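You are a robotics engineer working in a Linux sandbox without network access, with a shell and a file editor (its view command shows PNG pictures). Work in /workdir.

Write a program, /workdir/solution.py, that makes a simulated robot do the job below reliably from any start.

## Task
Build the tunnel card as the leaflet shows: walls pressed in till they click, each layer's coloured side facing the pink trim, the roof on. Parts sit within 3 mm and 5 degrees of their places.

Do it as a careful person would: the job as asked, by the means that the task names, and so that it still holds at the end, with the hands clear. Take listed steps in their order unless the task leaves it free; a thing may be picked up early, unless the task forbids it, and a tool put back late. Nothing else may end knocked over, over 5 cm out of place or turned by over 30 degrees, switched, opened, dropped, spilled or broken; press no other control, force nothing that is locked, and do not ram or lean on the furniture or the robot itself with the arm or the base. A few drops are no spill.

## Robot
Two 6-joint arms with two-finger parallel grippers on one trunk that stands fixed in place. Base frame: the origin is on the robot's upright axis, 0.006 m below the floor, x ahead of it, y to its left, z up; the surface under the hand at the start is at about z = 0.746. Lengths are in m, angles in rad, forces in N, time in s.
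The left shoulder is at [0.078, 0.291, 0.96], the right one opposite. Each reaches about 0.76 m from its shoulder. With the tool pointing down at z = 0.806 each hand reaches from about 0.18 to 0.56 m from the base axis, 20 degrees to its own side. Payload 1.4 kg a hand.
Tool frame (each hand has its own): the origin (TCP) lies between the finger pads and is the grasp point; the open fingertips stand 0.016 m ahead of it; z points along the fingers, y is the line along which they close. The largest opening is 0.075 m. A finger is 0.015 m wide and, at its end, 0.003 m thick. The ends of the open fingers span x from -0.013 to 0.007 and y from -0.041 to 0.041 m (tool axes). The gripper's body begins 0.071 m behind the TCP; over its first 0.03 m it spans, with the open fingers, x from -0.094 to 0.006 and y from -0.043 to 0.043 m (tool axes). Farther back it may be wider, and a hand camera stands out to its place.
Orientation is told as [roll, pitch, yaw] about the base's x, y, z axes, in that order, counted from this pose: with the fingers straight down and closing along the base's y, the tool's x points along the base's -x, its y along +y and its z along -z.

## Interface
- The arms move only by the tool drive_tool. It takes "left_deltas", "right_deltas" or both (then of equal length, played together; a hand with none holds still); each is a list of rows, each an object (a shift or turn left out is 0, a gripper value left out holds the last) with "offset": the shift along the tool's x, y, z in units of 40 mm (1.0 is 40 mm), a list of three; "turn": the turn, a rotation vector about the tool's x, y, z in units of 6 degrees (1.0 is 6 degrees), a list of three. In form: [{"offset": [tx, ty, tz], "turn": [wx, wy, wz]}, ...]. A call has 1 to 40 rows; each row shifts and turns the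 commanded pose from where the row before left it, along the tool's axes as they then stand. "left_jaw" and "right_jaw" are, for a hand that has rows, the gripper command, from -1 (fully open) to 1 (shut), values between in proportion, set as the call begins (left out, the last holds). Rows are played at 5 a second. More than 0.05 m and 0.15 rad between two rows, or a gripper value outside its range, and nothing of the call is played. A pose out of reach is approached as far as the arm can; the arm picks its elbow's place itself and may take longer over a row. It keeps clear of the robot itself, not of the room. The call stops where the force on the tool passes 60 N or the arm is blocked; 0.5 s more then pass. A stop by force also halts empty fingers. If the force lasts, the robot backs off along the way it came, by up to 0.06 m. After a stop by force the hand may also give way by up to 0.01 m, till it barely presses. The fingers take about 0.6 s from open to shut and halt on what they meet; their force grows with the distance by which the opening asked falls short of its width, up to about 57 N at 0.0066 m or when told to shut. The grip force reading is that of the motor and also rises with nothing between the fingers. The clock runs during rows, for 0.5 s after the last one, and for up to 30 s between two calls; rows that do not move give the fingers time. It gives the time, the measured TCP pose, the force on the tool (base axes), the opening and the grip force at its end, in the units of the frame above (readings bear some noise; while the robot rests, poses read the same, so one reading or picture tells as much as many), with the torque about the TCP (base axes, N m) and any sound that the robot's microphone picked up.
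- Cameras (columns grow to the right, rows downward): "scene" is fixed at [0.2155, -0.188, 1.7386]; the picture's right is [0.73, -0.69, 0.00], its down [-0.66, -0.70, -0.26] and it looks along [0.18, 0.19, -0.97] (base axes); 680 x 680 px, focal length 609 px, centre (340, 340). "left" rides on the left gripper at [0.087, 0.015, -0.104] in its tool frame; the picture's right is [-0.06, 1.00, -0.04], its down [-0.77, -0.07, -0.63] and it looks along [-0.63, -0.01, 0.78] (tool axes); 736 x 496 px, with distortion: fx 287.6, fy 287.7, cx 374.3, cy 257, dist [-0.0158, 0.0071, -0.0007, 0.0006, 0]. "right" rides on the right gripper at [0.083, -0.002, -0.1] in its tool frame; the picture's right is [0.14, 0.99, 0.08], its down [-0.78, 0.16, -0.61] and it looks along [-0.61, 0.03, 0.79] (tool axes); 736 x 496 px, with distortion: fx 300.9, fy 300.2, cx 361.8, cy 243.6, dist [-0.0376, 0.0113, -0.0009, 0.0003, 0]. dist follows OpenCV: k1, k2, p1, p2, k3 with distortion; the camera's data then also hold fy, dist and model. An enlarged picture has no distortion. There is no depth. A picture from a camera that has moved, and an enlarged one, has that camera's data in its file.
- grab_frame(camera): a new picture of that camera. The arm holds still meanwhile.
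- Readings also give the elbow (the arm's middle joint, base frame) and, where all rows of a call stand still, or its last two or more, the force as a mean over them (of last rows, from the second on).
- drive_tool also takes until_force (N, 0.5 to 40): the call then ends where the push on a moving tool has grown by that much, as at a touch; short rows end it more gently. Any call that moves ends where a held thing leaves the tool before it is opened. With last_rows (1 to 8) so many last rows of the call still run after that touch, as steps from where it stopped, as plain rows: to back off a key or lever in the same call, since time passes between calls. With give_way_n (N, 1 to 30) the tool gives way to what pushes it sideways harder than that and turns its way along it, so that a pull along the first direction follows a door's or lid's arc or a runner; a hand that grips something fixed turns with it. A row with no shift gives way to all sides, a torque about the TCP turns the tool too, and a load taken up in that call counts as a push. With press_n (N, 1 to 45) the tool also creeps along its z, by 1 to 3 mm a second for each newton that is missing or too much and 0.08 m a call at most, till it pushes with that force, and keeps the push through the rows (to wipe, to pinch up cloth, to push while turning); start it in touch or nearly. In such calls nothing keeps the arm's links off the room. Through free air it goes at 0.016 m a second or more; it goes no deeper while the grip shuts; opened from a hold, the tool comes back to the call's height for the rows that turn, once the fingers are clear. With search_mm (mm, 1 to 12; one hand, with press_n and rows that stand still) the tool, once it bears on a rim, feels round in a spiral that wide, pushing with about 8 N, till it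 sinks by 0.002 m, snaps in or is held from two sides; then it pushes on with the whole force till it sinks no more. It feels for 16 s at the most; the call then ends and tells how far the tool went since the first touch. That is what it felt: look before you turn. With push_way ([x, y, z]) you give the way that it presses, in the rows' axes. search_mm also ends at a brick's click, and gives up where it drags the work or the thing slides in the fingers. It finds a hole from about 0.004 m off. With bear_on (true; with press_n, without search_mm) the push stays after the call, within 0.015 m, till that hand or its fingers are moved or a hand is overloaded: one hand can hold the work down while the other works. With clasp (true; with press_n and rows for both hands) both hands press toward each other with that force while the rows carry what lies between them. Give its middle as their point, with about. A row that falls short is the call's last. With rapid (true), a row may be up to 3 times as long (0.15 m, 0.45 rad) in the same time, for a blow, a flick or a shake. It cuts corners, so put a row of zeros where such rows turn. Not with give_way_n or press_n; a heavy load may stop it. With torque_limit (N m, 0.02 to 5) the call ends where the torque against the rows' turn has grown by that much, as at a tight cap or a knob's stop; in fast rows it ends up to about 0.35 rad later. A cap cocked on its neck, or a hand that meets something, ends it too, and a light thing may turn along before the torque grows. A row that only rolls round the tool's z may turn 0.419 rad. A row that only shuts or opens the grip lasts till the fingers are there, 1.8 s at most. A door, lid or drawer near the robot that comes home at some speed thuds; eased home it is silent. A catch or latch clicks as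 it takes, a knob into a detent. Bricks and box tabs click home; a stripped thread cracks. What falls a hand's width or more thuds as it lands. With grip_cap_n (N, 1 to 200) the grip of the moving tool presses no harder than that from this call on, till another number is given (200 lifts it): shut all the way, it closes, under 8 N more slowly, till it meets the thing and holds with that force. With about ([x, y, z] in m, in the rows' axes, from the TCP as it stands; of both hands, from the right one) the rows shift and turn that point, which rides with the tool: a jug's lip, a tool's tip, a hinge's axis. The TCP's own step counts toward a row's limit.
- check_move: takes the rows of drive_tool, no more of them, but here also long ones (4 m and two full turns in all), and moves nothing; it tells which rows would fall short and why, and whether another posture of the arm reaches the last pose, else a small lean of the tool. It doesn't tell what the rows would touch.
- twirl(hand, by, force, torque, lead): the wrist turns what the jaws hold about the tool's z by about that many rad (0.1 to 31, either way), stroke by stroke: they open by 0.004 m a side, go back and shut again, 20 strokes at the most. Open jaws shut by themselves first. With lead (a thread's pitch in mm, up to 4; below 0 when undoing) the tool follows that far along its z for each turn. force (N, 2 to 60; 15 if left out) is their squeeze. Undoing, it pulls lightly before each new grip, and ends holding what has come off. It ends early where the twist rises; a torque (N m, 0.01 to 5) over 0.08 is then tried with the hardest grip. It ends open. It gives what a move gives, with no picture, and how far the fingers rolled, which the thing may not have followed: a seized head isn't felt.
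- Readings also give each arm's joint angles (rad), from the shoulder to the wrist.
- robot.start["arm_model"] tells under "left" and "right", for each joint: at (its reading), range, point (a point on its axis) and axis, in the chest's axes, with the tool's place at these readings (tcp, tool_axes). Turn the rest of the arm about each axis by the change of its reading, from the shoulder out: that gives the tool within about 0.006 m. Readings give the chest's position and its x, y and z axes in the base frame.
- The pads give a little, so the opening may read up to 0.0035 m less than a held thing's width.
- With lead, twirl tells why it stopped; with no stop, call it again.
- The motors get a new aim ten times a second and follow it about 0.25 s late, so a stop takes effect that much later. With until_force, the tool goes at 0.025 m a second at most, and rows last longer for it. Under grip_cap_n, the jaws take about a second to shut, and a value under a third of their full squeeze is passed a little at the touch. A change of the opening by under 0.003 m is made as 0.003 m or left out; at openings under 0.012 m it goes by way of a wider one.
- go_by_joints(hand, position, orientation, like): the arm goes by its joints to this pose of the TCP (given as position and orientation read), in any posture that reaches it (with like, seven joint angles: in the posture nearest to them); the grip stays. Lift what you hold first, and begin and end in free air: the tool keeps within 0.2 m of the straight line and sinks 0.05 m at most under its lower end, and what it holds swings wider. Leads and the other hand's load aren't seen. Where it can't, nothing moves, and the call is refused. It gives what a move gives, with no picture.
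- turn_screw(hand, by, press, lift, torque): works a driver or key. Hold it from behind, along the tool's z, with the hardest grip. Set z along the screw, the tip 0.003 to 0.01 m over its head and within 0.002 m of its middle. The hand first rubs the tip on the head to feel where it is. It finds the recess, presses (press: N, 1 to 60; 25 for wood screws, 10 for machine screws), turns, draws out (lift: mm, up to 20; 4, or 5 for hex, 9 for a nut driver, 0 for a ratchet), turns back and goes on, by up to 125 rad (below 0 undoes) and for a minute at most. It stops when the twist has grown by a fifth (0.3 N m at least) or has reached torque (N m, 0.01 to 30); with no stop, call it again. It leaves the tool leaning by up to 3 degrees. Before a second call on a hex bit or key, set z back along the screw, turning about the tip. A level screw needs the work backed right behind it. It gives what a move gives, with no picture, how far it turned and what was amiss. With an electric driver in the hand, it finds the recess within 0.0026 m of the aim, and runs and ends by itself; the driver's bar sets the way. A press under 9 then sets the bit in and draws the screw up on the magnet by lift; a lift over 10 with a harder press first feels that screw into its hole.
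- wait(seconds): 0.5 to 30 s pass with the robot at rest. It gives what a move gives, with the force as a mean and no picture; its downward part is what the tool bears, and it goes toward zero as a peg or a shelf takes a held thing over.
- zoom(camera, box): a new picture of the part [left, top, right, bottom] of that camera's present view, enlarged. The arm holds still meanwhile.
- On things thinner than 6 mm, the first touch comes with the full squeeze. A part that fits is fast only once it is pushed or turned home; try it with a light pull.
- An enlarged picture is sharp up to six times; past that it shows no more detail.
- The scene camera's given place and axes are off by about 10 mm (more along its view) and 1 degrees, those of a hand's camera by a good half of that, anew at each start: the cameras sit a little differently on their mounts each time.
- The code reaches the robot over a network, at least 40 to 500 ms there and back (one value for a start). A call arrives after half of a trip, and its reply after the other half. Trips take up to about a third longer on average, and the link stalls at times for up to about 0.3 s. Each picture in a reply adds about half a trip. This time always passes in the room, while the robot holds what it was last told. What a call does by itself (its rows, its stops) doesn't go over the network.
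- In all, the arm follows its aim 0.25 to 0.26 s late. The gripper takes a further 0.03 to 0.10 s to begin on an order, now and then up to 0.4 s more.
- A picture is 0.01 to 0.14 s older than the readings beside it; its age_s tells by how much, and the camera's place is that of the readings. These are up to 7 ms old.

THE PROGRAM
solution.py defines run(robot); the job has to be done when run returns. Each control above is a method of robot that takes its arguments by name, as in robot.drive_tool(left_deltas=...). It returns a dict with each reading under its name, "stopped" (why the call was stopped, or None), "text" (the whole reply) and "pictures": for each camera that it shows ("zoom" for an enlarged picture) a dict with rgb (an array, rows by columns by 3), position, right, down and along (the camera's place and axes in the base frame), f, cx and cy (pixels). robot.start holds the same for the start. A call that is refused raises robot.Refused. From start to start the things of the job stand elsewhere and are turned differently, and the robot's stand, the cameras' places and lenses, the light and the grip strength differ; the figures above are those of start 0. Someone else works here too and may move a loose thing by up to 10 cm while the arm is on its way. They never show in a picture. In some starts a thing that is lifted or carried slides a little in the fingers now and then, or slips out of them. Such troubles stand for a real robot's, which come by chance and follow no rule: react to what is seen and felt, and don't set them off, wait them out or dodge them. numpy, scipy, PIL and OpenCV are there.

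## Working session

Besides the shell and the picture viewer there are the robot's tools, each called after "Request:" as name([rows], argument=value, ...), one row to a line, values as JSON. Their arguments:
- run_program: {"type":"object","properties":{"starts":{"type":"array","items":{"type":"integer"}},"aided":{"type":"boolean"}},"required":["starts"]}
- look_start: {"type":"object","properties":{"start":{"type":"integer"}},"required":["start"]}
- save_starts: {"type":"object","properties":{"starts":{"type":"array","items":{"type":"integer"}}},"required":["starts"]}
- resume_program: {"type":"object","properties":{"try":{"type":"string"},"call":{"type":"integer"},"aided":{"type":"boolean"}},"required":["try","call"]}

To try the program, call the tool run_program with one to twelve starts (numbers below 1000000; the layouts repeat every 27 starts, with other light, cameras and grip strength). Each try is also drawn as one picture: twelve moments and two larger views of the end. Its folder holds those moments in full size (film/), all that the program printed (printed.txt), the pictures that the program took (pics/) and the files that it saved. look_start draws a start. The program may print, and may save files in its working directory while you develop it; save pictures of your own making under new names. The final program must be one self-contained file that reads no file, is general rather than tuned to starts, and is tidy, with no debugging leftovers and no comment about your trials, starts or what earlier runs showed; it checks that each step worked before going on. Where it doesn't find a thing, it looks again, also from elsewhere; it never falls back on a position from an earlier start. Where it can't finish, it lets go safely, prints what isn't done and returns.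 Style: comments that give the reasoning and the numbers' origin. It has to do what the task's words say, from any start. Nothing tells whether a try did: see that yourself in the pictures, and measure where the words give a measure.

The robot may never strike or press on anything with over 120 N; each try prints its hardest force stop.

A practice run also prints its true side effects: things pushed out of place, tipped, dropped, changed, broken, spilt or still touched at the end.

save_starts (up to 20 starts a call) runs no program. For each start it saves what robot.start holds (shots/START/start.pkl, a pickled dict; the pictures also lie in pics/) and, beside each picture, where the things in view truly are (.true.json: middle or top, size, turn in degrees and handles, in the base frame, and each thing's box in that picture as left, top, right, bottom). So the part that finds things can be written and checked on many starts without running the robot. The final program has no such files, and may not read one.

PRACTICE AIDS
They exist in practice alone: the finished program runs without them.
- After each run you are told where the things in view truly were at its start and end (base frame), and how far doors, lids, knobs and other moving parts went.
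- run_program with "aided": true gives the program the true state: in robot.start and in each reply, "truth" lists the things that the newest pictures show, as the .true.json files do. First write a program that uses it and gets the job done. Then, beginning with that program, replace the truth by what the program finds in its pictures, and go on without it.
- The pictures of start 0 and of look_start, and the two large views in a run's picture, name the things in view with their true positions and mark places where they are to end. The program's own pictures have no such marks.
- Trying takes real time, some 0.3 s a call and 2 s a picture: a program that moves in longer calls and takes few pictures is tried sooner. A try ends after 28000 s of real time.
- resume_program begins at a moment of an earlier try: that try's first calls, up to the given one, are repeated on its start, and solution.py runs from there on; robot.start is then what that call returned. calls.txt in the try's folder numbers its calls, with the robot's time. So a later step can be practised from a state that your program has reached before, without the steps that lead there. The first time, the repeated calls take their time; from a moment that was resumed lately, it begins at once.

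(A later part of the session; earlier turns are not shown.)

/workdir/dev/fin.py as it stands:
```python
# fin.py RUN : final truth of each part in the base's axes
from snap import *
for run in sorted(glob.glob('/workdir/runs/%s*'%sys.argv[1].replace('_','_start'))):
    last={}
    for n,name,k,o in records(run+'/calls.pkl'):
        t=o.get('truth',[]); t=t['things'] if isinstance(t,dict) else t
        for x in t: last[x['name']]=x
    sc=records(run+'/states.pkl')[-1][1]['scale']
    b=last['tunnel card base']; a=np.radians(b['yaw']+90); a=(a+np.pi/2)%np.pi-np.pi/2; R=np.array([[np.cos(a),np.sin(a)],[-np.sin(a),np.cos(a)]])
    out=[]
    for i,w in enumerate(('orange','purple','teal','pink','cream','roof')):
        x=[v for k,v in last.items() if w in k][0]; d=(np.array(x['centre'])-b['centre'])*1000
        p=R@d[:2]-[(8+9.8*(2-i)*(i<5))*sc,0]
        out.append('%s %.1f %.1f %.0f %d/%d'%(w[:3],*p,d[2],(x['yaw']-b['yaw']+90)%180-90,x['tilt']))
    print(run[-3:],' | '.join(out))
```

Request:
run_program(starts=[97,102,105,99,95,103,101,89,92,107,84,90], aided=true)

```text
start 97: the program ran to its end; ended at 538 s after 357 calls; force stops 0; side effects: none; picture: runs/055_start97/film.png
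truly, at the start (base frame, m): orange sky layer middle [0.435, -0.304, 0.802], turned -95.0 degrees; purple hill layer middle [0.631, 0.058, 0.794], turned -95.0 degrees; teal tree layer middle [0.459, 0.072, 0.797], turned -95.0 degrees; pink tulip layer middle [0.517, -0.31, 0.8], turned -95.0 degrees; cream window layer middle [0.541, 0.065, 0.802], turned -95.0 degrees; tunnel card roof middle [0.602, -0.372, 0.771], turned 105.0 degrees; white grooved wall middle [0.572, 0.186, 0.809], turned 85.0 degrees; white grooved wall middle [0.463, -0.43, 0.809], turned 85.0 degrees; tunnel card base middle [0.529, -0.123, 0.763], turned -95.0 degrees; blue project board middle [0.527, -0.123, 0.762], turned -95.0 degrees
truly, at the end (base frame, m): orange sky layer middle [0.536, -0.115, 0.813], turned -92.0 degrees; purple hill layer middle [0.527, -0.115, 0.806], turned -92.0 degrees; teal tree layer middle [0.517, -0.115, 0.808], turned -93.0 degrees; pink tulip layer middle [0.507, -0.114, 0.812], turned -92.0 degrees; cream window layer middle [0.497, -0.114, 0.814], turned -92.0 degrees; tunnel card roof middle [0.517, -0.115, 0.865], turned -92.0 degrees; white grooved wall middle [0.519, -0.052, 0.813], turned 88.0 degrees; white grooved wall middle [0.514, -0.177, 0.813], turned 88.0 degrees; tunnel card base middle [0.509, -0.114, 0.763], turned -92.0 degrees; blue project board middle [0.508, -0.115, 0.762], turned -92.0 degrees
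Setback: the purple layer is not in its place.
The tunnel card is built.

start 102: the program ran to its end; ended at 471 s after 305 calls; force stops 0; side effects: none; picture: runs/055_start102/film.png
truly, at the start (base frame, m): orange sky layer middle [0.393, -0.326, 0.789], turned -89.0 degrees; purple hill layer middle [0.558, 0.05, 0.781], turned -89.0 degrees; teal tree layer middle [0.386, 0.048, 0.784], turned -89.0 degrees; pink tulip layer middle [0.479, -0.325, 0.787], turned -89.0 degrees; cream window layer middle [0.468, 0.049, 0.789], turned -89.0 degrees; tunnel card roof middle [0.56, -0.366, 0.758], turned -68.0 degrees; white grooved wall middle [0.487, 0.172, 0.796], turned 91.0 degrees; white grooved wall middle [0.436, -0.449, 0.796], turned 91.0 degrees; tunnel card base middle [0.474, -0.138, 0.75], turned -89.0 degrees; blue project board middle [0.472, -0.138, 0.749], turned -89.0 degrees
truly, at the end (base frame, m): orange sky layer middle [0.501, -0.138, 0.8], turned -89.0 degrees; purple hill layer middle [0.491, -0.138, 0.793], turned -89.0 degrees; teal tree layer middle [0.482, -0.137, 0.795], turned -89.0 degrees; pink tulip layer middle [0.472, -0.138, 0.799], turned -89.0 degrees; cream window layer middle [0.462, -0.138, 0.801], turned -89.0 degrees; tunnel card roof middle [0.481, -0.138, 0.852], turned 91.0 degrees; white grooved wall middle [0.48, -0.076, 0.8], turned 91.0 degrees; white grooved wall middle [0.482, -0.2, 0.8], turned 91.0 degrees; tunnel card base middle [0.473, -0.138, 0.75], turned -89.0 degrees; blue project board middle [0.472, -0.138, 0.749], turned -89.0 degrees; beech feed block middle [0.395, 0.636, 0.761], turned -132.0 degrees
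The tunnel card is built.

start 105: the program ran to its end; ended at 658 s after 456 calls; force stops 0; side effects: none; picture: runs/055_start105/film.png
truly, at the start (base frame, m): orange sky layer middle [0.414, -0.203, 0.8], turned -93.0 degrees; purple hill layer middle [0.602, 0.165, 0.792], turned -93.0 degrees; teal tree layer middle [0.429, 0.174, 0.795], turned -93.0 degrees; pink tulip layer middle [0.5, -0.207, 0.799], turned -93.0 degrees; cream window layer middle [0.511, 0.169, 0.801], turned -93.0 degrees; tunnel card roof middle [0.596, -0.242, 0.769], turned -139.0 degrees; white grooved wall middle [0.538, 0.292, 0.807], turned 87.0 degrees; white grooved wall middle [0.462, -0.302, 0.807], turned -87.0 degrees; beech feed block middle [0.462, 0.775, 0.774], turned -94.0 degrees
truly, at the end (base frame, m): orange sky layer middle [0.522, -0.023, 0.812], turned -94.0 degrees; purple hill layer middle [0.512, -0.022, 0.804], turned -94.0 degrees; teal tree layer middle [0.505, -0.021, 0.807], turned -95.0 degrees; pink tulip layer middle [0.493, -0.02, 0.81], turned -94.0 degrees; cream window layer middle [0.483, -0.02, 0.812], turned -94.0 degrees; tunnel card roof middle [0.503, -0.021, 0.863], turned -93.0 degrees; white grooved wall middle [0.507, 0.041, 0.811], turned 86.0 degrees; white grooved wall middle [0.498, -0.083, 0.811], turned -94.0 degrees; tunnel card base middle [0.495, -0.021, 0.761], turned -94.0 degrees; blue project board middle [0.484, -0.017, 0.76], turned -90.0 degrees
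The tunnel card is built.

start 99: the program ran to its end; ended at 556 s after 393 calls; force stops 0; side effects: none; picture: runs/055_start99/film.png
truly, at the start (base frame, m): orange sky layer middle [0.459, -0.114, 0.798], turned -85.0 degrees; purple hill layer middle [0.588, 0.261, 0.791], turned -85.0 degrees; teal tree layer middle [0.423, 0.246, 0.794], turned -85.0 degrees; pink tulip layer middle [0.541, -0.106, 0.797], turned -85.0 degrees; cream window layer middle [0.502, 0.253, 0.799], turned -85.0 degrees; tunnel card roof middle [0.625, -0.15, 0.769], turned 97.0 degrees; white grooved wall middle [0.511, 0.373, 0.806], turned 95.0 degrees; white grooved wall middle [0.524, -0.204, 0.806], turned 82.0 degrees; tunnel card base middle [0.521, 0.073, 0.761], turned -85.0 degrees; blue project board middle [0.519, 0.073, 0.76], turned -85.0 degrees
truly, at the end (base frame, m): orange sky layer middle [0.517, 0.073, 0.81], turned -84.0 degrees; purple hill layer middle [0.508, 0.072, 0.803], turned -84.0 degrees; teal tree layer middle [0.499, 0.071, 0.805], turned -84.0 degrees; pink tulip layer middle [0.489, 0.07, 0.808], turned -84.0 degrees; cream window layer middle [0.48, 0.069, 0.81], turned -84.0 degrees; tunnel card roof middle [0.498, 0.071, 0.859], turned 96.0 degrees; white grooved wall middle [0.492, 0.13, 0.809], turned 96.0 degrees; white grooved wall middle [0.505, 0.011, 0.809], turned 96.0 degrees; tunnel card base middle [0.491, 0.07, 0.761], turned -84.0 degrees; blue project board middle [0.49, 0.07, 0.76], turned -84.0 degrees
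The tunnel card is built.

start 95: the program ran to its end; ended at 535 s after 339 calls; force stops 0; side effects: none; picture: runs/055_start95/film.png
truly, at the start (base frame, m): orange sky layer middle [0.449, -0.264, 0.786], turned -90.0 degrees; purple hill layer middle [0.607, 0.101, 0.779], turned -90.0 degrees; teal tree layer middle [0.44, 0.1, 0.781], turned -90.0 degrees; pink tulip layer middle [0.529, -0.263, 0.785], turned -90.0 degrees; cream window layer middle [0.522, 0.1, 0.787], turned -90.0 degrees; tunnel card roof middle [0.604, -0.302, 0.757], turned -65.0 degrees; white grooved wall middle [0.539, 0.22, 0.793], turned 90.0 degrees; white grooved wall middle [0.496, -0.355, 0.793], turned 93.0 degrees; tunnel card base middle [0.524, -0.081, 0.749], turned -90.0 degrees; blue project board middle [0.522, -0.081, 0.748], turned -90.0 degrees
truly, at the end (base frame, m): orange sky layer middle [0.53, -0.075, 0.798], turned -87.0 degrees; purple hill layer middle [0.52, -0.075, 0.791], turned -87.0 degrees; teal tree layer middle [0.511, -0.075, 0.793], turned -87.0 degrees; pink tulip layer middle [0.501, -0.076, 0.796], turned -87.0 degrees; cream window layer middle [0.492, -0.076, 0.798], turned -87.0 degrees; tunnel card roof middle [0.512, -0.076, 0.848], turned 93.0 degrees; white grooved wall middle [0.508, -0.015, 0.797], turned 93.0 degrees; white grooved wall middle [0.515, -0.135, 0.797], turned 93.0 degrees; tunnel card base middle [0.503, -0.076, 0.749], turned -87.0 degrees; blue project board middle [0.501, -0.075, 0.748], turned -87.0 degrees
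The tunnel card is built.

start 103: the program ran to its end; ended at 589 s after 424 calls; force stops 0; side effects: none; picture: runs/055_start103/film.png
truly, at the start (base frame, m): orange sky layer middle [0.411, -0.312, 0.788], turned -90.0 degrees; purple hill layer middle [0.576, 0.062, 0.781], turned -90.0 degrees; teal tree layer middle [0.404, 0.061, 0.783], turned -90.0 degrees; pink tulip layer middle [0.495, -0.312, 0.787], turned -90.0 degrees; cream window layer middle [0.488, 0.061, 0.789], turned -90.0 degrees; tunnel card roof middle [0.583, -0.341, 0.758], turned -90.0 degrees; white grooved wall middle [0.507, 0.184, 0.796], turned 90.0 degrees; white grooved wall middle [0.451, -0.435, 0.796], turned 90.0 degrees; tunnel card base middle [0.491, -0.125, 0.75], turned -90.0 degrees; blue project board middle [0.489, -0.125, 0.749], turned -90.0 degrees; beech feed block middle [0.471, 0.65, 0.76], turned -130.0 degrees; black bearing clamp middle [0.424, 0.735, 0.744], turned -86.0 degrees; silver bearing block middle [0.424, 0.785, 0.754], turned -89.0 degrees
truly, at the end (base frame, m): orange sky layer middle [0.535, -0.122, 0.8], turned -91.0 degrees; purple hill layer middle [0.524, -0.122, 0.793], turned -91.0 degrees; teal tree layer middle [0.515, -0.122, 0.795], turned -91.0 degrees; pink tulip layer middle [0.506, -0.121, 0.799], turned -91.0 degrees; cream window layer middle [0.496, -0.121, 0.801], turned -91.0 degrees; tunnel card roof middle [0.515, -0.123, 0.851], turned 89.0 degrees; white grooved wall middle [0.516, -0.06, 0.8], turned 89.0 degrees; white grooved wall middle [0.514, -0.184, 0.8], turned 88.0 degrees; blue project board middle [0.489, -0.125, 0.749], turned -90.0 degrees; tunnel card base middle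 [0.507, -0.122, 0.75], turned -91.0 degrees
The tunnel card is built.

start 101: the program ran to its end; ended at 519 s after 341 calls; force stops 0; side effects: none; picture: runs/055_start101/film.png
truly, at the start (base frame, m): orange sky layer middle [0.419, -0.248, 0.799], turned -87.0 degrees; purple hill layer middle [0.565, 0.135, 0.792], turned -87.0 degrees; teal tree layer middle [0.393, 0.125, 0.794], turned -87.0 degrees; pink tulip layer middle [0.503, -0.243, 0.798], turned -87.0 degrees; cream window layer middle [0.478, 0.13, 0.8], turned -87.0 degrees; tunnel card roof middle [0.593, -0.267, 0.769], turned -87.0 degrees; white grooved wall middle [0.489, 0.254, 0.807], turned 93.0 degrees; white grooved wall middle [0.466, -0.369, 0.807], turned 93.0 degrees; tunnel card base middle [0.489, -0.057, 0.761], turned -87.0 degrees; blue project board middle [0.487, -0.057, 0.76], turned -87.0 degrees
truly, at the end (base frame, m): orange sky layer middle [0.492, -0.058, 0.811], turned -90.0 degrees; purple hill layer middle [0.482, -0.058, 0.804], turned -90.0 degrees; teal tree layer middle [0.473, -0.058, 0.806], turned -90.0 degrees; pink tulip layer middle [0.463, -0.058, 0.81], turned -90.0 degrees; cream window layer middle [0.454, -0.058, 0.812], turned -90.0 degrees; tunnel card roof middle [0.473, -0.059, 0.862], turned 91.0 degrees; white grooved wall middle [0.472, 0.004, 0.811], turned 90.0 degrees; white grooved wall middle [0.473, -0.12, 0.811], turned 91.0 degrees; tunnel card base middle [0.465, -0.058, 0.761], turned -90.0 degrees; blue project board middle [0.464, -0.059, 0.76], turned -89.0 degrees
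The tunnel card is built.

start 89: the program ran to its end; ended at 532 s after 367 calls; force stops 0; side effects: none; picture: runs/055_start89/film.png
truly, at the start (base frame, m): orange sky layer middle [0.405, -0.31, 0.797], turned -92.0 degrees; purple hill layer middle [0.592, 0.062, 0.79], turned -92.0 degrees; teal tree layer middle [0.417, 0.07, 0.792], turned -92.0 degrees; pink tulip layer middle [0.49, -0.314, 0.796], turned -92.0 degrees; cream window layer middle [0.502, 0.066, 0.798], turned -93.0 degrees; tunnel card roof middle [0.589, -0.345, 0.766], turned -129.0 degrees; white grooved wall middle [0.527, 0.19, 0.805], turned 88.0 degrees; white grooved wall middle [0.44, -0.437, 0.805], turned 88.0 degrees; tunnel card base middle [0.496, -0.124, 0.758], turned -92.0 degrees; blue project board middle [0.494, -0.124, 0.757], turned -92.0 degrees; beech feed block middle [0.493, 0.598, 0.771], turned -116.0 degrees; black bearing clamp middle [0.471, 0.739, 0.753], turned -89.0 degrees; black hand wheel middle [0.602, 0.633, 0.788], turned -91.0 degrees; silver bearing block middle [0.473, 0.789, 0.764], turned -92.0 degrees
truly, at the end (base frame, m): orange sky layer middle [0.501, -0.121, 0.809], turned -89.0 degrees; purple hill layer middle [0.491, -0.12, 0.802], turned -89.0 degrees; teal tree layer middle [0.481, -0.12, 0.804], turned -89.0 degrees; pink tulip layer middle [0.471, -0.12, 0.808], turned -89.0 degrees; cream window layer middle [0.411, -0.141, 0.798], turned -89.0 degrees; tunnel card roof middle [0.579, -0.338, 0.766], turned -126.0 degrees; white grooved wall middle [0.48, -0.057, 0.809], turned 91.0 degrees; white grooved wall middle [0.482, -0.183, 0.809], turned 91.0 degrees; tunnel card base middle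 [0.473, -0.121, 0.758], turned -89.0 degrees; blue project board middle [0.472, -0.122, 0.757], turned -89.0 degrees; beech feed block middle [0.493, 0.598, 0.771], turned -116.0 degrees
Setback: the cream layer is not to be seen in the fingers.
Setback: the cream layer is not to be seen in the fingers.
Setback: the cream layer is not to be seen in the fingers.
Setback: the cream layer is not to be seen in the fingers.
Setback: the cream layer is not to be seen in the fingers.
Not built in: cream layer, roof

start 92: the program ran to its end; ended at 756 s after 455 calls; force stops 0; side effects: none; picture: runs/055_start92/film.png
truly, at the start (base frame, m): orange sky layer middle [0.395, -0.132, 0.791], turned -89.0 degrees; purple hill layer middle [0.556, 0.245, 0.784], turned -89.0 degrees; teal tree layer middle [0.384, 0.242, 0.786], turned -89.0 degrees; pink tulip layer middle [0.478, -0.13, 0.79], turned -89.0 degrees; cream window layer middle [0.469, 0.243, 0.792], turned -89.0 degrees; tunnel card roof middle [0.574, -0.179, 0.76], turned -68.0 degrees; white grooved wall middle [0.486, 0.366, 0.798], turned 91.0 degrees; white grooved wall middle [0.436, -0.254, 0.798], turned 91.0 degrees; tunnel card base middle [0.472, 0.056, 0.753], turned -89.0 degrees; blue project board middle [0.47, 0.056, 0.752], turned -89.0 degrees
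truly, at the end (base frame, m): orange sky layer middle [0.475, 0.055, 0.803], turned -94.0 degrees; purple hill layer middle [0.466, 0.056, 0.795], turned -94.0 degrees; teal tree layer middle [0.456, 0.056, 0.798], turned -95.0 degrees; pink tulip layer middle [0.446, 0.057, 0.801], turned -94.0 degrees; cream window layer middle [0.437, 0.057, 0.803], turned -95.0 degrees; tunnel card roof middle [0.456, 0.056, 0.854], turned 85.0 degrees; white grooved wall middle [0.46, 0.118, 0.802], turned 86.0 degrees; white grooved wall middle [0.451, -0.006, 0.802], turned 85.0 degrees; tunnel card base middle [0.448, 0.056, 0.753], turned -94.0 degrees; blue project board middle [0.447, 0.054, 0.752], turned -92.0 degrees
Setback: the teal layer is not in its place.
The tunnel card is built.

start 107: the program ran to its end; ended at 550 s after 381 calls; force stops 0; side effects: none; picture: runs/055_start107/film.png
truly, at the start (base frame, m): orange sky layer middle [0.447, -0.106, 0.796], turned -84.0 degrees; purple hill layer middle [0.564, 0.268, 0.789], turned -84.0 degrees; teal tree layer middle [0.4, 0.249, 0.792], turned -84.0 degrees; pink tulip layer middle [0.525, -0.097, 0.795], turned -84.0 degrees; cream window layer middle [0.48, 0.258, 0.797], turned -84.0 degrees; tunnel card roof middle [0.622, -0.123, 0.767], turned 65.0 degrees; white grooved wall middle [0.485, 0.377, 0.804], turned 96.0 degrees; white grooved wall middle [0.496, -0.219, 0.804], turned 96.0 degrees; tunnel card base middle [0.502, 0.08, 0.76], turned -84.0 degrees; blue project board middle [0.5, 0.08, 0.759], turned -84.0 degrees
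truly, at the end (base frame, m): orange sky layer middle [0.508, 0.077, 0.808], turned -86.0 degrees; purple hill layer middle [0.498, 0.077, 0.801], turned -86.0 degrees; teal tree layer middle [0.49, 0.075, 0.803], turned -86.0 degrees; pink tulip layer middle [0.48, 0.075, 0.806], turned -86.0 degrees; cream window layer middle [0.471, 0.075, 0.808], turned -86.0 degrees; tunnel card roof middle [0.489, 0.075, 0.857], turned 94.0 degrees; white grooved wall middle [0.485, 0.135, 0.807], turned 94.0 degrees; white grooved wall middle [0.493, 0.016, 0.807], turned 94.0 degrees; tunnel card base middle [0.481, 0.075, 0.76], turned -86.0 degrees; blue project board middle [0.48, 0.074, 0.759], turned -86.0 degrees
Setback: the right arm was stopped in row 6 (right hand): the held thing left the tool; the commanded pose is now the measured one.
The tunnel card is built.

start 84: the program ran to its end; ended at 476 s after 313 calls; force stops 0; side effects: none; picture: runs/055_start84/film.png
truly, at the start (base frame, m): orange sky layer middle [0.39, -0.247, 0.794], turned -84.0 degrees; purple hill layer middle [0.52, 0.144, 0.786], turned -84.0 degrees; teal tree layer middle [0.348, 0.127, 0.789], turned -84.0 degrees; pink tulip layer middle [0.474, -0.238, 0.792], turned -84.0 degrees; cream window layer middle [0.432, 0.135, 0.794], turned -84.0 degrees; tunnel card roof middle [0.566, -0.259, 0.763], turned -84.0 degrees; white grooved wall middle [0.422, 0.285, 0.801], turned 90.0 degrees; white grooved wall middle [0.442, -0.366, 0.801], turned 96.0 degrees; tunnel card base middle [0.453, -0.052, 0.755], turned -84.0 degrees; blue project board middle [0.451, -0.052, 0.754], turned -84.0 degrees; tunnel card leaflet middle [0.726, -0.035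, 0.874], turned -84.0 degrees
truly, at the end (base frame, m): orange sky layer middle [0.481, -0.051, 0.805], turned -84.0 degrees; purple hill layer middle [0.471, -0.052, 0.798], turned -84.0 degrees; teal tree layer middle [0.463, -0.052, 0.8], turned -85.0 degrees; pink tulip layer middle [0.452, -0.053, 0.804], turned -84.0 degrees; cream window layer middle [0.442, -0.054, 0.806], turned -84.0 degrees; tunnel card roof middle [0.461, -0.052, 0.857], turned 96.0 degrees; white grooved wall middle [0.455, 0.009, 0.805], turned 96.0 degrees; white grooved wall middle [0.467, -0.115, 0.805], turned 96.0 degrees; tunnel card base middle [0.453, -0.054, 0.755], turned -84.0 degrees; blue project board middle [0.451, -0.052, 0.754], turned -84.0 degrees
The tunnel card is built.

start 90: the program ran to its end; ended at 632 s after 357 calls; force stops 0; side effects: none; picture: runs/055_start90/film.png
truly, at the start (base frame, m): orange sky layer middle [0.439, -0.174, 0.798], turned -85.0 degrees; purple hill layer middle [0.57, 0.207, 0.791], turned -85.0 degrees; teal tree layer middle [0.402, 0.192, 0.793], turned -85.0 degrees; pink tulip layer middle [0.522, -0.166, 0.797], turned -85.0 degrees; cream window layer middle [0.482, 0.199, 0.799], turned -85.0 degrees; tunnel card roof middle [0.607, -0.199, 0.768], turned -119.0 degrees; white grooved wall middle [0.477, 0.295, 0.805], turned 93.0 degrees; white grooved wall middle [0.49, -0.29, 0.805], turned 95.0 degrees; tunnel card base middle [0.503, 0.017, 0.76], turned -85.0 degrees; blue project board middle [0.501, 0.016, 0.759], turned -85.0 degrees
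truly, at the end (base frame, m): orange sky layer middle [0.508, 0.015, 0.809], turned -88.0 degrees; purple hill layer middle [0.498, 0.015, 0.802], turned -88.0 degrees; teal tree layer middle [0.489, 0.014, 0.805], turned -88.0 degrees; pink tulip layer middle [0.48, 0.014, 0.808], turned -88.0 degrees; cream window layer middle [0.47, 0.013, 0.81], turned -88.0 degrees; tunnel card roof middle [0.489, 0.013, 0.86], turned -88.0 degrees; white grooved wall middle [0.487, 0.074, 0.809], turned 92.0 degrees; white grooved wall middle [0.491, -0.047, 0.809], turned 92.0 degrees; tunnel card base middle [0.481, 0.013, 0.76], turned -88.0 degrees; blue project board middle [0.478, 0.014, 0.759], turned -87.0 degrees
The tunnel card is built.
```

```bash
cd /workdir && cp -r src src_055 && python3 dev/sum.py 055; cd dev; python3 fin.py 055; cd ..; cat lg.sh sl.sh; grep -n "cream" runs/055_start89/log.txt 2>/dev/null | head -5; ls runs/055_start89 | head
```

```text
84 lef:0 P24/1/1 rig:1 P21/1/1 ora:0 pur:0 w194(0.64 0 0 1 -0 -0 0) tea:0 pin:0 cre:0 roo:0 P6/1/0
89 lef:1 P36/3/1 rig:0 P27/1/1 ora:0 pur:0 tea:0 pin:0 w300(0.49 3 -0 0 -0 0 -5) w302(0.73 -2 1 -0 -0 -0 2) w321(0.53 7 1 2 1 0 -7) w325(0.47 4 -0 1 -0 0 -6) !325<cream layer is not to be seen> w331(0.59 3 -0 1 0 -0 -7) w334(0.44 -2 -0 0 -0 -0 -1) !334<cream layer is not to be seen> w340(0.55 -1 -0 -0 0 0 -1) w342(0.81 -3 -1 -1 -0 -0 1) w345(0.55 1 0 0 -0 0 -2) !345<cream layer is not to be seen> w351(0.49 -2 -0 -0 0 0 -2) w353(0.48 3 1 1 0 0 -6) !353<cream layer is not to be seen> w359(0.56 4 -0 1 0 0 -7) w361(0.52 4 -1 0 0 0 -7) !361<cream layer is not to be seen>
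90 lef:0 P42/4/1 rig:0 P36/3/1 ora:0 pur:0 p172(0.90 -0.0 -0.5 66.5 -2.3 0.3 -0.2) loosen tea:0 p214(0.90 0.1 0.7 53.7 1.4 0.1 0.4) loosen w237(0.67 1 3 0 0 -0 -0) pin:0 cre:0 roo:0 P6/1/0
92 w37(0.83 1 -0 -11 -0 -2 0) lef:0 P18/0/1 rig:0 P15/1/1 ora:0 w134(0.73 0 -2 3 0 -0 0) w147(0.32 -2 4 -4 3 1 0) w151(0.74 -2 -2 -0 0 2 -0) w167(0.33 7 0 -0 -0 0 5) w182(0.90 3 1 0 -0 -2 -1) pur:2 tea:0 p222(0.82 0.3 1.4 86.2 0.2 -0.5 0.2) loosen p234(0.94 0.2 -1.6 95.7 -0.4 1.8 0.6) !234<teal layer is not in its place> p245(0.94 -0.0 -1.9 95.9 -0.4 1.8 0.7) tea:0 p278(0.89 0.2 1.1 48.9 1.3 0.4 0.4) loosen p291(0.86 0.1 0.6 48.7 1.2 0.0 0.4) loosen pin:0 cre:0 w430(0.84 1 3 3 0 1 -2) w433(0.82 1 0 -0 -0 1 -2) w444(0.84 1 -1 0 0 1 -2) roo:0 P6/1/0
95 w39(0.73 2 -0 -4 -0 -1 0) lef:1 P12/2/1 rig:0 P9/1/1 ora:0 pur:0 tea:0 w252(0.60 0 1 0 -0 0 0) pin:0 cre:0 roo:0 P6/1/0
97 wide10(0.272) w37(0.83 2 -0 -6 -0 -2 0) lef:0 P6/1/1 rig:1 P12/1/1 ora:0 wide183(0.263) w190(0.70 -0 -1 -3 -0 -0 -0) w193(0.75 3 -1 0 0 -0 -0) w203(0.72 3 -0 1 -0 0 -1) pur:0 p211(0.82 -2.4 0.1 5.1 0.9 -1.2 0.7) !211<purple layer is not in its place> tea:0 w274(0.76 2 3 1 -0 -2 -0) w277(0.96 3 -0 -1 0 -2 -0) w286(0.90 3 -2 0 -0 -2 0) pin:0 cre:0 w335(0.91 -0 1 -3 1 -0 0) roo:0 P6/2/0
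99 lef:0 P18/1/1 rig:0 P15/1/1 ora:1 pur:0 w237(0.83 -4 2 1 -1 0 -0) tea:1 w290(0.40 -0 -0 -0 0 -0 -1) pin:1 cre:0 roo:0 P6/1/0
101 lef:0 P6/2/1 w71(0.78 1 -0 -3 0 -1 -0) rig:0 P6/1/1 ora:0 pur:0 tea:0 w212(0.28 -0 1 10 2 1 -1) pin:1 cre:0 w318(0.91 0 3 0 -0 -0 0) roo:0 P6/1/0
102 lef:0 P39/4/1 rig:0 P30/1/1 ora:0 w152(0.92 1 3 4 0 -1 0) pur:0 tea:0 pin:0 cre:0 roo:0 P6/1/0
103 lef:0 P36/3/1 w83(0.82 -6 -1 -1 -1 0 -0) rig:0 P33/1/1 ora:1 pur:0 tea:0 p233(0.93 0.7 0.6 58.7 1.7 -1.0 -0.1) loosen p245(0.90 -0.1 0.6 49.5 1.4 -0.1 0.2) loosen p265(0.89 0.7 0.1 53.8 0.6 -0.4 -0.1) loosen w313(0.34 0 0 7 0 -1 -0) w334(0.74 3 -0 0 -0 0 -0) pin:1 w351(0.55 -1 4 1 -1 0 0) cre:1 wide392(0.257) w401(0.92 0 6 -5 -1 -0 0) roo:0 P6/1/0
105 lef:0 P12/1/1 rig:0 P15/1/1 ora:0 pur:0 tea:0 p222(0.90 -0.1 0.4 87.5 0.2 -0.2 -0.3) loosen p234(0.84 0.4 0.6 77.3 3.7 0.1 0.2) loosen p265(0.86 0.1 0.7 79.7 0.7 -0.6 -0.4) loosen p286(0.81 0.2 0.4 67.6 2.2 0.8 0.5) loosen p298(0.89 -0.2 0.4 71.9 0.6 0.3 0.2) loosen p327(0.84 0.0 0.0 70.8 1.5 1.0 0.3) loosen p346(0.81 0.3 0.7 71.4 0.2 -0.2 -0.1) loosen pin:0 cre:0 w431(0.91 -1 2 1 -0 1 2) w434(0.90 -1 -1 -2 -2 1 1) roo:0 P6/1/0
107 w38(0.76 2 0 -6 -0 -2 0) lef:0 P6/1/1 rig:0 P6/2/1 ora:0 pur:0 tea:0 p196(0.92 0.3 0.3 89.8 -0.1 0.3 -0.3) loosen p210(0.88 -0.5 -0.5 90.8 -1.1 0.8 -0.9) loosen pin:0 cre:0 !298<right arm was stopped in row 6> w360(0.89 -0 0 -2 2 0 0) roo:0 P6/1/0
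101 ora -0.2 0.0 50 0/0 | pur -0.5 0.0 43 0/0 | tea 0.1 0.0 45 0/0 | pin -0.2 0.0 49 0/0 | cre 0.4 0.0 51 0/0 | roo 0.1 -1.0 101 1/0
102 ora 0.7 -0.5 50 0/0 | pur 0.4 -0.3 43 0/0 | tea 1.1 0.8 45 0/0 | pin 0.8 0.0 49 0/0 | cre 0.5 0.2 51 0/0 | roo 0.1 -0.1 102 0/0
103 ora 0.8 0.5 50 0/0 | pur -0.5 0.3 43 0/0 | tea 0.1 0.1 45 0/0 | pin 0.8 1.0 49 0/0 | cre 0.4 0.8 51 0/0 | roo 0.1 -0.9 101 0/0
105 ora -0.3 -0.1 51 0/0 | pur -0.6 0.2 43 0/0 | tea 2.0 0.7 46 -1/1 | pin -0.3 0.9 49 0/0 | cre -0.5 0.2 51 0/0 | roo 0.0 0.6 102 1/0
107 ora 1.0 0.1 48 0/0 | pur 0.3 0.8 41 0/0 | tea 1.4 -0.6 43 0/0 | pin 0.7 0.1 46 0/0 | cre 1.0 0.7 48 0/0 | roo 0.4 -0.6 97 0/0
t84 ora 0.8 0.1 50 0/0 | pur 0.5 0.1 43 0/0 | tea 2.2 0.9 45 -1/0 | pin 0.9 1.1 49 0/0 | cre 0.6 1.1 51 0/0 | roo 0.2 1.2 102 0/0
t89 ora 0.4 -0.5 51 0/0 | pur 0.2 0.7 44 0/0 | tea 0.0 0.9 46 0/0 | pin -0.2 1.0 50 0/0 | cre -50.8 -18.9 40 0/4 | roo 94.2 -218.8 8 -37/0
t90 ora 0.4 1.1 49 0/0 | pur -0.1 1.4 42 0/0 | tea 0.3 0.7 45 0/0 | pin 0.8 1.0 48 0/0 | cre 0.2 0.4 50 0/0 | roo 0.3 -0.3 100 0/0
t92 ora -0.3 0.9 50 0/0 | pur 0.4 1.3 42 0/0 | tea 0.1 0.6 45 -1/0 | pin -0.3 0.9 48 0/0 | cre 0.4 0.2 50 -1/0 | roo 0.1 0.6 101 -1/0
t95 ora 0.6 -0.4 49 0/0 | pur -0.0 0.1 42 0/0 | tea 0.4 0.6 44 0/1 | pin -0.3 0.1 47 0/0 | cre 0.1 0.6 49 0/0 | roo 1.3 -0.5 99 0/0
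t97 ora -0.5 -0.1 50 0/0 | pur 0.3 -0.4 43 0/0 | tea 0.0 -0.7 45 -1/0 | pin -0.2 -0.1 49 0/0 | cre -0.4 -0.4 51 0/0 | roo 0.0 -0.7 102 0/0
t99 ora -0.2 0.3 49 0/0 | pur 0.1 0.2 42 0/0 | tea 0.4 0.2 44 0/0 | pin -0.3 0.2 47 0/0 | cre 0.0 0.2 49 0/0 | roo -0.6 0.3 98 0/0
#!/bin/bash
# lg.sh RUN [from to] [extra filter]
f=$(ls -d /workdir/runs/${1/_/_start})/log.txt
awk -v a=${2:-0} -v b=${3:-99999} '$1>=a && $1<=b' $f | grep -v -E "${4:-travel|hunt|glance|locate|peck|down|press|colour|mount}" | sed -E 's/ +/ /g; s/\[ /[/g; s/ \]/]/g' | cut -c1-200
#!/bin/bash
/workdir/lg.sh $1 ${2:-0} ${3:-9999} "${4:-travel|locate}" | cut -d' ' -f1,3- | sed -E 's/([0-9]\.[0-9])[0-9]( |$|\])/\1\2/g; s/[][(),]//g'
71:26 38s colour cream [150.6  144.31 128.8 ] [ -0.09 190.03]
448:289 400s plan cream layer 5.299 left (0 0 81|t58 to-90)
452:292 409s   locate cream layer [0.42 0.48 0.5 ] [ -0.23 189.93   0.19  -0.01   1.11  -0.19] [-0.15 -0.1   0.03  0.02  1.2  -0.05]
453:292 409s   locate cream layer [0.86] [  0.48 190.01   0.22  -0.04  -3.25   0.03] [ 0.57 -0.01  0.04 -0.01 -1.16  0.17]
454:292 409s   locate cream layer [0.56 0.51 0.51] [ -0.41 189.87   0.17  -0.03   1.62  -0.46] [-0.32 -0.15  0.01  0.   -0.29 -0.32]
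calls.pkl
calls.txt
film
film.png
log.txt
pics
printed.txt
snaps.pkl
solution.py
states.pkl
```

```bash
cd /workdir && ./sl.sh 055_89 289 362 "travel|zzz" | grep -v "locate tunnel" | cut -c1-150 | head -120
```

```text
289 locate pink layer 0.9 0.0 1.1 11.7 0.0 -0.1 0.5 0.1 0.0 -0.1 0.0 -0.1 0.2
289 locate pink layer 0.6 0.9 0.0 1.1 11.7 0.0 -0.1 0.5 0.2 0.0 -8.1 0.0 -0.1 0.2
289 locate pink layer 0.4 0.5 0.5 0.8 1.2 25.7 0.0 -0.3 0.3 1.0 0.2 -2.1 0.0 -0.3 0.0
289 locate pink layer 0.3 0.5 0.5 -0.8 1.0 31.8 0.1 0.8 0.5 -0.6 0.0 -4.0 0.1 0.8 0.2
289 locate pink layer 0.4 0.4 0.4 0.6 0.9 38.4 0.1 0.0 0.4 0.7 -0.0 -5.4 0.1 0.1 0.2
289 locate pink layer 0.2 0.3 0.4 0.5 1.5 44.6 -0.1 0.3 0.4 0.6 0.5 -7.3 -0.0 0.3 0.1
289 locate pink layer 0.2 0.3 0.3 0.0 0.8 51.8 -0.0 1.1 0.6 0.2 -0.2 -8.0 -0. 1.1 0.4
289 locate pink layer 0.2 0.3 0.2 -0.5 0.8 57.5 -1.1 1.6 0.6 -0.3 -0.1 -10.3 -1.1 1.7 0.4
289 locate pink layer 0.2 0.4 0.5 1.2 -0.5 87.2 0.8 1.3 1. 1.3 -1.5 11.3 0.8 1.3 0.7
289 locate pink layer 0.1 0.5 0.5 0.7 0.4 87.7 0.4 1.7 0.8 0.9 -0.5 3.8 0.4 1.7 0.6
289 locate pink layer 0.1 0.5 0.4 -0.4 0.9 88.8 0.1 2.6 0.6 -0.3 -0.0 -3.0 0.1 2.6 0.4
289 locate pink layer 0.4 0.5 0.4 0.1 0.2 103.8 0.1 1.9 0.4 0.3 -0.8 3.9 0.1 1.9 0.2
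289 locate pink layer 0.4 0.4 0.5 -0.0 0.1 103.9 0.2 2.0 0.5 0.1 -0.8 -3.9 0.2 2.0 0.2
289 scan 0.9 0.9 0.5 0.5 0.4 0.4 0.3 0.3 0.5 0.5 0.5 0.5 0.5
289 locate top 0.4 0.4 0.3 -3.4 0.9 101.7 -0.0 -0.0 0.5 -0.1 -0. -0.0 0. 0. 0.2
289 locate top 0.3 0.9 -0.4 1. 101.8 -0.0 -0.0 0.5 1.3 0. -0.0 0. -0. 0.1
289 locate top 0.9 -0.4 0.9 101.8 -0.0 -0.0 0.5 -0.1 -0. -0.0 0. -0. 0.1
289 locate top 0.3 0.9 -0.4 0.9 101.8 -0.0 -0.0 0.5 -1.6 -0.0 -0.0 0. -0. 0.1
289 locate top 0.4 0.4 0.4 2.4 1.0 101.9 -0.0 -0.0 0.4 -0.2 -0. 0.0 -0. 0. 0.1
289 BOW pink layer -0.166 0.928
289 PLACED pink layer 1 0.1 -0.2 0. 0. 0. -0.0 base -0.5 1.1 0.3
289 plan cream layer 5.299 left 0 0 81|t58 to-90
292 glance left 0.866 -0.2 -0.2 0. -0.1 -0.0 -0.2 0.998
292 locate cream layer 0.4 0.4 0.5 -0.2 189.9 0.1 -0.0 1.1 -0.1 -0.1 -0.1 0.0 0.0 1.2 -0.0
292 locate cream layer 0.8 0.4 190.0 0.2 -0.0 -3.2 0.0 0.5 -0.0 0.0 -0.0 -1.1 0.1
292 locate cream layer 0.5 0.5 0.5 -0.4 189.8 0.1 -0.0 1.6 -0.4 -0.3 -0.1 0.0 0. -0.2 -0.3
292 locate cream layer 0.2 0.4 0.4 0.2 189.8 0.1 -0. 0.6 -0.3 0.3 -0.2 -0. 0.0 4.7 -0.1
292 locate cream layer 0.3 0.4 0.5 -0.4 190.3 0.1 -0.0 1.3 -0.1 -0.3 0.2 -0.0 -0.0 -2.6 -0.0
295 closed 2.3 -0.3 0.6 -0.3 0.0 0. 0.0
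299 glance right 0.887 0.2 -0.4 -1.9 -0.0 -0.3 -0.0 0.998
300 glance left 0.906 0.5 0.3 -0.4 0.0 0.0 0.2 0.999
300 locate cream layer 0.5 0.5 0.5 -10.8 -4.3 139.6 -0.4 0.2 -0.2 -1.4 -2.3 0.1 0.1 0.9 -0.4
300 locate cream layer 0.5 0.5 0.4 0.5 0.5 0.4 -10.8 -4.3 139.6 -0.3 0.2 -0.2 -1.4 -2.3 0.2 0.1 0.9 -0.4
300 locate cream layer 0.5 0.5 0.5 0.4 0.4 0.5 0.4 0.5 0.5 0.4 0.5 -10.8 -4.3 139.6 -0.3 0.2 -0.2 -1.4 -2.3 0.2 0.1 0.9 -0.4
300 locate corner 0.4 0.4 0.3 0.4 0.4 0.3 0.2 0.4 0.2 -1. 58.4 139.3 -0.4 -1.2 0.2 8.6 -0. 0.1 0. -0.5 -0.
300 locate corner 0.5 0.6 0.5 0.6 0.5 0.5 0.5 0.7 0.6 -11.4 -62.6 140.4 -0.4 1.6 1.4 -2.1 -0.0 0.1 0.0 2.3 1.2
300 watch cream layer 0.488 3.8 -3.3 30.8 -0.5 -0.7 -5.3 slid 3.2 -0.0 0.1 -0.0 0. -5.1 base -0.4 1.3 0.3
302 locate cream layer 0.3 0.3 0.3 -10.5 -1.9 140.3 -0.4 0.0 -0.1 -1.1 -0.1 0.5 0.1 0.7 -0.3
302 locate cream layer 0.3 0.3 0.3 0.3 0.3 0.3 -10.6 -1.9 140.3 -0.4 0.0 -0.1 -1.1 -0.1 0.5 0.1 0.7 -0.3
302 locate cream layer 0.3 0.3 0.3 0.3 0.3 0.3 0.3 0.3 0.3 0.3 0.3 -10.6 -1.9 140.3 -0.3 0.0 -0.1 -1.1 -0.1 0.5 0.1 0.7 -0.3
302 locate corner 0.3 0.7 0.4 0.4 0.4 0.4 0.4 0.4 0.4 -13.4 59.8 138.7 -0.5 2.8 3. -3.9 1.0 -0.5 -0.0 3.5 2.8
302 locate corner 0.8 -9.9 -61.0 140.2 -0.6 3.1 5.1 -0.7 0.1 0.3 -0.0 3.8 5.0
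302 watch cream layer 0.734 -1.7 -1.8 30.5 -0.7 -0.7 1.2 slid -2.3 1.1 -0.3 -0.1 -0. 1.5 base -0.5 1.1 0.3
305 locate cream layer 0.3 0.4 0.4 -9.6 -1.9 116.0 -0.7 0.5 -0.7 -0.6 -3.7 -0.0 -1.0 0.4 -0.2
305 locate cream layer 0.3 0.3 0.4 0.3 0.4 0.3 -9.6 -2.0 116.0 -0.7 0.5 -0.7 -0.6 -3.7 -0.0 -1.0 0.4 -0.2
305 locate cream layer 0.3 0.3 0.3 0.3 0.3 0.3 0.3 0.3 0.3 0.4 0.3 -8.0 3.3 117.5 3.7 -0.0 0.2 0.8 1.6 1.4 3.5 -0.1 0.7
305 locate corner 0.4 0.4 0.5 0.5 0.8 -12.7 61.6 117.1 0.3 3.7 -0.9 -3.9 -0.5 0.5 0.0 3.7 -0.5
305 locate corner 0.7 0.7 0.7 0.7 0.7 0.7 0.7 0.7 0.7 -10.7 -59.5 114.9 0.3 4.6 2.7 -0.9 -0.1 -1.5 0.0 4.5 3.2
305 watch cream layer 0.7 -1.6 -0.0 7.0 1.0 0.0 0.6 slid -2.4 -0.5 -0.1 0.7 -0. 1.4 base -0.5 1.0 0.2
306 peck 2.2 -1.0 1.0 2.1 0.2 0.3 -0.1 -6.9 3.8 -2.7
307 peck 2.4 -0.9 1.0 2.4 0.1 0.2 -0.0 -3.3 3.1 -1.6
308 peck 1.8 -0.9 0.1 1.7 -0.1 -0.1 -0.1 7.2 -4.9 0.6
309 peck 5.6 1.6 -1.2 5.5 -0.3 -0.4 -0.1 -3.3 1.9 -0.1
310 peck 3.6 0.3 -1.4 3.5 -0.1 -0.2 -0.1 -7.2 3.9 -1.0
311 peck 2.5 0.6 0.2 2.4 -0.0 -0.0 -0.0 -1.3 -0.6 1.2
312 peck 1.5 -0.9 -0.0 1.4 0.1 0.0 -0.1 2.1 -0.7 2.1
313 peck 1.5 -1.5 0.6 -1.2 0.1 0.3 0.2 1.6 0.0 1.2
314 peck -0.1 -1.3 0.2 -1.7 0.1 0.2 0.0 2.6 -1.1 1.5
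315 peck -1.7 -1.3 0.2 -1.7 0.1 0.2 0.0 2.8 -2.1 1.7
316 peck -3.3 -1.2 -0.1 -2.4 0.0 0.1 0.0 2.8 -1.4 2.0
317 peck -4.9 0.3 0.6 -4.1 0.0 0.0 0.1 -5.1 2.6 0.1
318 peck -6.5 0.6 0.7 -4.4 0.0 0.0 0.1 -3.7 1.6 1.5
319 peck -8.1 0.7 0.8 -7.5 0.1 0.2 0.1 -3.7 2.3 1.7
321 locate cream layer 0.3 0.4 0.3 -7.8 2.0 102.2 1.5 1.2 -0.0 -0.6 0.0 0.7 1.4 0.9 0.9
321 locate cream layer 0.3 0.4 0.3 0.3 0.3 0.3 -7.7 2.2 102.0 1.6 1.1 -0.0 -0.4 0.2 0.6 1.5 0.8 1.0
321 locate cream layer 0.3 0.2 0.3 0.3 0.3 0.3 0.3 0.3 0.3 0.4 0.4 -7.7 -1. 102.0 -1.3 0.5 -0.8 -0.4 -2.9 0.5 -1.5 0.2 0.2
321 locate corner 0.4 0.3 0.3 0.3 0.3 0.5 0.3 0.5 0.3 8.6 62.9 105.5 -0.0 -9.5 1.6 14.6 0.8 3.9 -0.0 -9.7 2.7
321 locate corner 0.4 0.6 0.6 0.6 0.6 0.6 0.6 0.6 0.6 -9.5 -58.1 102.1 0.1 7.4 4.6 -1.3 -0.4 -3.1 -0.0 7.1 5.7
321 watch cream layer 0.525 9.5 1.3 -5.1 1.6 0.2 -8.8 slid 6.6 0.6 2.3 1.4 0. -7.4 base -0.4 1.0 0.3
325 locate cream layer 0.3 0.4 0.3 -9.5 0.4 114.4 -1.2 0.7 0.0 -0.9 -1.2 -0.0 -1.2 0.4 -0.2
325 locate cream layer 0.3 0.3 0.3 0.3 0.3 0.3 -10.7 -3.1 112.8 -1.9 1.7 -0.1 -2.1 -4.8 -1.6 -1.9 1.3 -0.5
325 locate cream layer 0.3 0.4 0.3 0.3 0.3 0.3 0.3 0.3 0.3 0.3 0.3 -9.9 1.4 114.8 -0.5 1.1 -0.0 -1.2 -0.2 0.3 -0.6 0.7 -0.3
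325 locate corner 0.3 0.4 0.4 0.4 0.4 0.4 0.4 0.4 0.4 1.2 62.7 115.4 0.0 -3.2 1.0 10.3 0.0 0.9 -0.0 -3.6 0.6
325 locate corner 0.5 0.6 0.6 0.6 0.6 0.6 0.6 0.6 0.6 -11.4 -58.6 115.6 0.0 4.8 4.2 -3.1 -0.3 0.0 0.0 4.5 3.8
325 watch cream layer 0.472 4.9 1.0 6.5 -0.0 0.3 -6.3 slid 3.5 -0.1 1.0 -0.0 0. -6.3 base -0.4 1.0 0.3
325 TROUBLE the cream layer is not to be seen in the fingers
330 glance right 0.881 0.1 -0.2 -0.1 -0.0 -0.0 -0.0 0.999
331 glance left 0.872 0.1 -0.8 -0.2 -0.1 0.0 -0.0 0.999
331 locate cream layer 0.4 0.4 0.4 -12.3 -0.2 134.6 1.1 1.5 -0.3 -1.9 -0.2 -1.0 1.1 1.2 -0.4
331 locate cream layer 0.4 0.5 0.5 0.5 0.5 0.5 -12.2 -0.0 134.6 1.2 1.4 -0.3 -1.9 -0.1 -0.9 1.3 1.2 -0.5
331 locate cream layer 0.4 0.5 0.4 0.5 0.5 0.5 0.5 0.5 0.5 0.5 0.5 -12.3 -0.0 134.6 1.2 1.5 -0.3 -1.9 -0.1 -0.9 1.3 1.2 -0.5
331 locate corner 0.5 0.5 0.3 0.3 0.3 0.3 0.3 0.3 0.3 -0.2 60.5 136.2 -0.0 -2.9 0.5 10.4 0.0 0.7 -0. -3.1 0.3
331 locate corner 0.5 0.4 0.5 0.5 0.5 0.5 0.5 0.5 0.5 -13.9 -60.7 136.2 -0.0 4.6 3.8 -3.5 -0.3 -0.2 0.0 4.4 3.6
331 watch cream layer 0.591 2.9 -1.4 27.2 0.0 0.2 -6.8 slid 3.4 -0.1 0.6 0.1 -0. -6.5 base -0.4 1.5 0.3
334 locate cream layer 0.4 0.3 0.4 -14.4 4.8 112.9 1.6 1.0 7.1 0.0 2.5 -0.5 1.7 0.5 0.8
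334 locate cream layer 0.4 0.4 0.4 0.3 0.4 0.4 -14.4 4.8 112.9 1.7 1.0 7.1 0.1 2.5 -0.5 1.7 0.4 0.8
334 locate cream layer 0.4 0.4 0.4 0.3 0.4 0.3 0.4 0.4 0.4 0.4 0.4 -14.4 4.8 112.9 1.7 1.0 7.1 0.1 2.5 -0.5 1.7 0.4 0.8
334 locate corner 0.4 0.3 0.3 0.3 0.3 0.3 0.2 0.3 0.3 -21.5 62.3 113.7 0.0 -0.1 5.8 -0.2 -0. -0.0 -0. -0.4 -0.5
334 locate corner 0.4 0.6 0.6 0.6 0.6 0.6 0.7 0.7 0.6 -10.8 -58.5 114.0 -0.1 4.5 11.4 -3.1 -0.3 0.4 0.0 4.1 5.0
334 watch cream layer 0.437 -6.1 0.7 4.9 -0.1 0.3 4.7 slid -1.6 -0.1 0.2 -0.2 -0. -1.3 base -0.5 1.1 0.2
334 TROUBLE the cream layer is not to be seen in the fingers
339 glance right 0.902 -0.0 0.0 -0.0 0.0 0.0 -0.0 0.999
340 glance left 0.837 -0.4 0.4 1.0 -0.1 -0.3 -0.0 0.999
340 locate cream layer 0.4 0.4 0.4 -12.1 -1.4 138.4 -0.1 0.9 -0.0 -1.7 -3.5 -0.0 0.1 1.0 -0.4
340 locate cream layer 0.4 0.4 0.4 0.4 0.4 0.4 -12.1 -1.6 138.3 -0.2 0.9 -0.1 -1.7 -3.7 -0.1 0.0 1.0 -0.4
340 locate cream layer 0.4 0.4 0.4 0.4 0.4 0.4 0.4 0.4 0.4 0.4 0.4 -12.2 -2.3 138.0 -0.7 0.9 -0.0 -1.8 -4.4 -0.4 -0.4 1.0 -0.4
340 locate corner 0.5 0.4 0.4 0.4 0.3 0.3 0.4 0.3 0.3 -10.7 62.1 138.4 -0.2 -0.0 1.0 0.0 -0.0 -0.0 0.0 0.1 0.7
340 locate corner 0.6 0.6 0.6 0.3 0.7 0.7 0.3 0.3 0.7 -11.5 -58.9 138.9 -0.3 4.6 3.3 -1.4 -0.0 -0.1 -0.0 4.7 3.0
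340 watch cream layer 0.5 -1.2 0.4 29.6 -0.2 -0.1 -0.8 slid -0.7 -0.1 -0.0 0.0 0. -0.7 base -0.3 1.5 0.3
342 locate cream layer 0.3 0.3 0.4 -14.7 -2.4 138.1 -1.1 3.2 -0.0 -4.3 -4.0 -0.5 -0.9 3.3 -0.3
342 locate cream layer 0.3 0.3 0.4 0.3 0.3 0.3 -14.7 -2.5 138.0 -1.1 3.1 -0.0 -4.3 -4.1 -0.6 -0.9 3.3 -0.3
342 locate cream layer 0.3 0.3 0.3 0.3 0.4 0.3 0.3 0.3 0.3 0.4 0.3 -14.7 -2.4 138.0 -1.1 3.2 -0.0 -4.3 -4.0 -0.6 -0.9 3.3 -0.3
342 locate corner 0.5 0.8 -15.9 61.0 137.9 -0.0 3.3 0.1 -4.0 -0.9 -0.9 0.0 3.6 -0.2
342 locate corner 0.8 0.6 0.6 0.6 0.6 0.6 0.6 0.6 0.6 -12.6 -59.8 139.0 -0.2 3.3 4.3 -1.6 0.0 0.8 -0.0 3.7 3.9
342 watch cream layer 0.813 -4. -0.5 29.4 -0.5 -0.3 1.3 slid -2.8 -0.9 -0.5 -0.3 -0. 1.1 base -0.4 1.2 0.3
345 locate cream layer 0.3 0.3 0.3 -8.1 4.1 116.1 -0.2 1.1 -0.2 -0.5 0.1 0.0 -0.4 0.7 0.1
345 locate cream layer 0.3 0.4 0.4 0.4 0.5 0.3 -12.3 0.2 115.4 -1.1 4.2 -0.7 -4.6 -3.9 -0.6 -1.3 3.7 -0.3
345 locate cream layer 0.3 0.4 0.3 0.3 0.3 0.4 0.3 0.3 0.4 0.4 0.3 -8.2 5.6 116.2 2.1 1.5 0.2 -0.6 1.5 0.2 1.9 1.0 0.7
345 locate corner 0.4 0.4 0.4 0.4 0.4 0.5 0.4 0.4 0.4 -3.9 64.9 116.2 0.1 0.9 -0.4 3.5 0.4 -0.0 -0.0 0.4 -0.0
345 locate corner 0.8 -9.6 -56. 116.0 0.1 4.8 3.5 -1.4 0. 0.2 -0.0 4.4 3.9
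345 watch cream layer 0.552 3.4 3.3 7.1 0.1 0.4 -2.9 slid 1.0 0.4 0.0 -0.1 0. -2.3 base -0.5 1.1 0.2
345 TROUBLE the cream layer is not to be seen in the fingers
350 glance right 0.904 -0.0 0.3 -0.0 0.0 -0.0 0.0 0.999
351 glance left 0.895 1.7 -1.0 -1.7 0.1 0.2 -0.0 0.999
351 locate cream layer 0.4 0.4 0.4 -10.2 2.3 132.3 -0.2 1.9 -0.2 -2.4 -1.4 -1.7 -0.0 1.5 -0.4
351 locate cream layer 0.4 0.4 0.5 0.5 0.4 0.5 -9.1 2.1 132.4 -0.6 1.2 0.0 -1.3 -1.6 -1.6 -0.3 0.7 -0.2
351 locate cream layer 0.4 0.4 0.4 0.5 0.5 0.5 0.5 0.5 0.5 0.5 0.4 -10.2 1.8 132.1 -0.6 1.9 -0.1 -2.4 -1.8 -1.9 -0.3 1.5 -0.4
351 locate corner 0.4 0.4 0.4 0.4 0.4 0.4 0.4 0.4 0.4 -7.4 64.4 133.7 -0.2 0.0 0.2 0.5 -0. 0.0 0. -0.3 0.0
351 locate corner 0.5 0.4 0.4 0.5 0.4 0.4 0.5 0.5 0.4 -11.4 -56.7 134.2 -0.1 4.3 3.0 -3.9 -0.2 -0.0 0.0 3.9 2.8
351 watch cream layer 0.4 0.8 2.8 25.0 -0.2 0.4 -2.2 slid -1.7 -0.1 -0.0 0.0 0. -2.1 base -0.5 1.3 0.3
```

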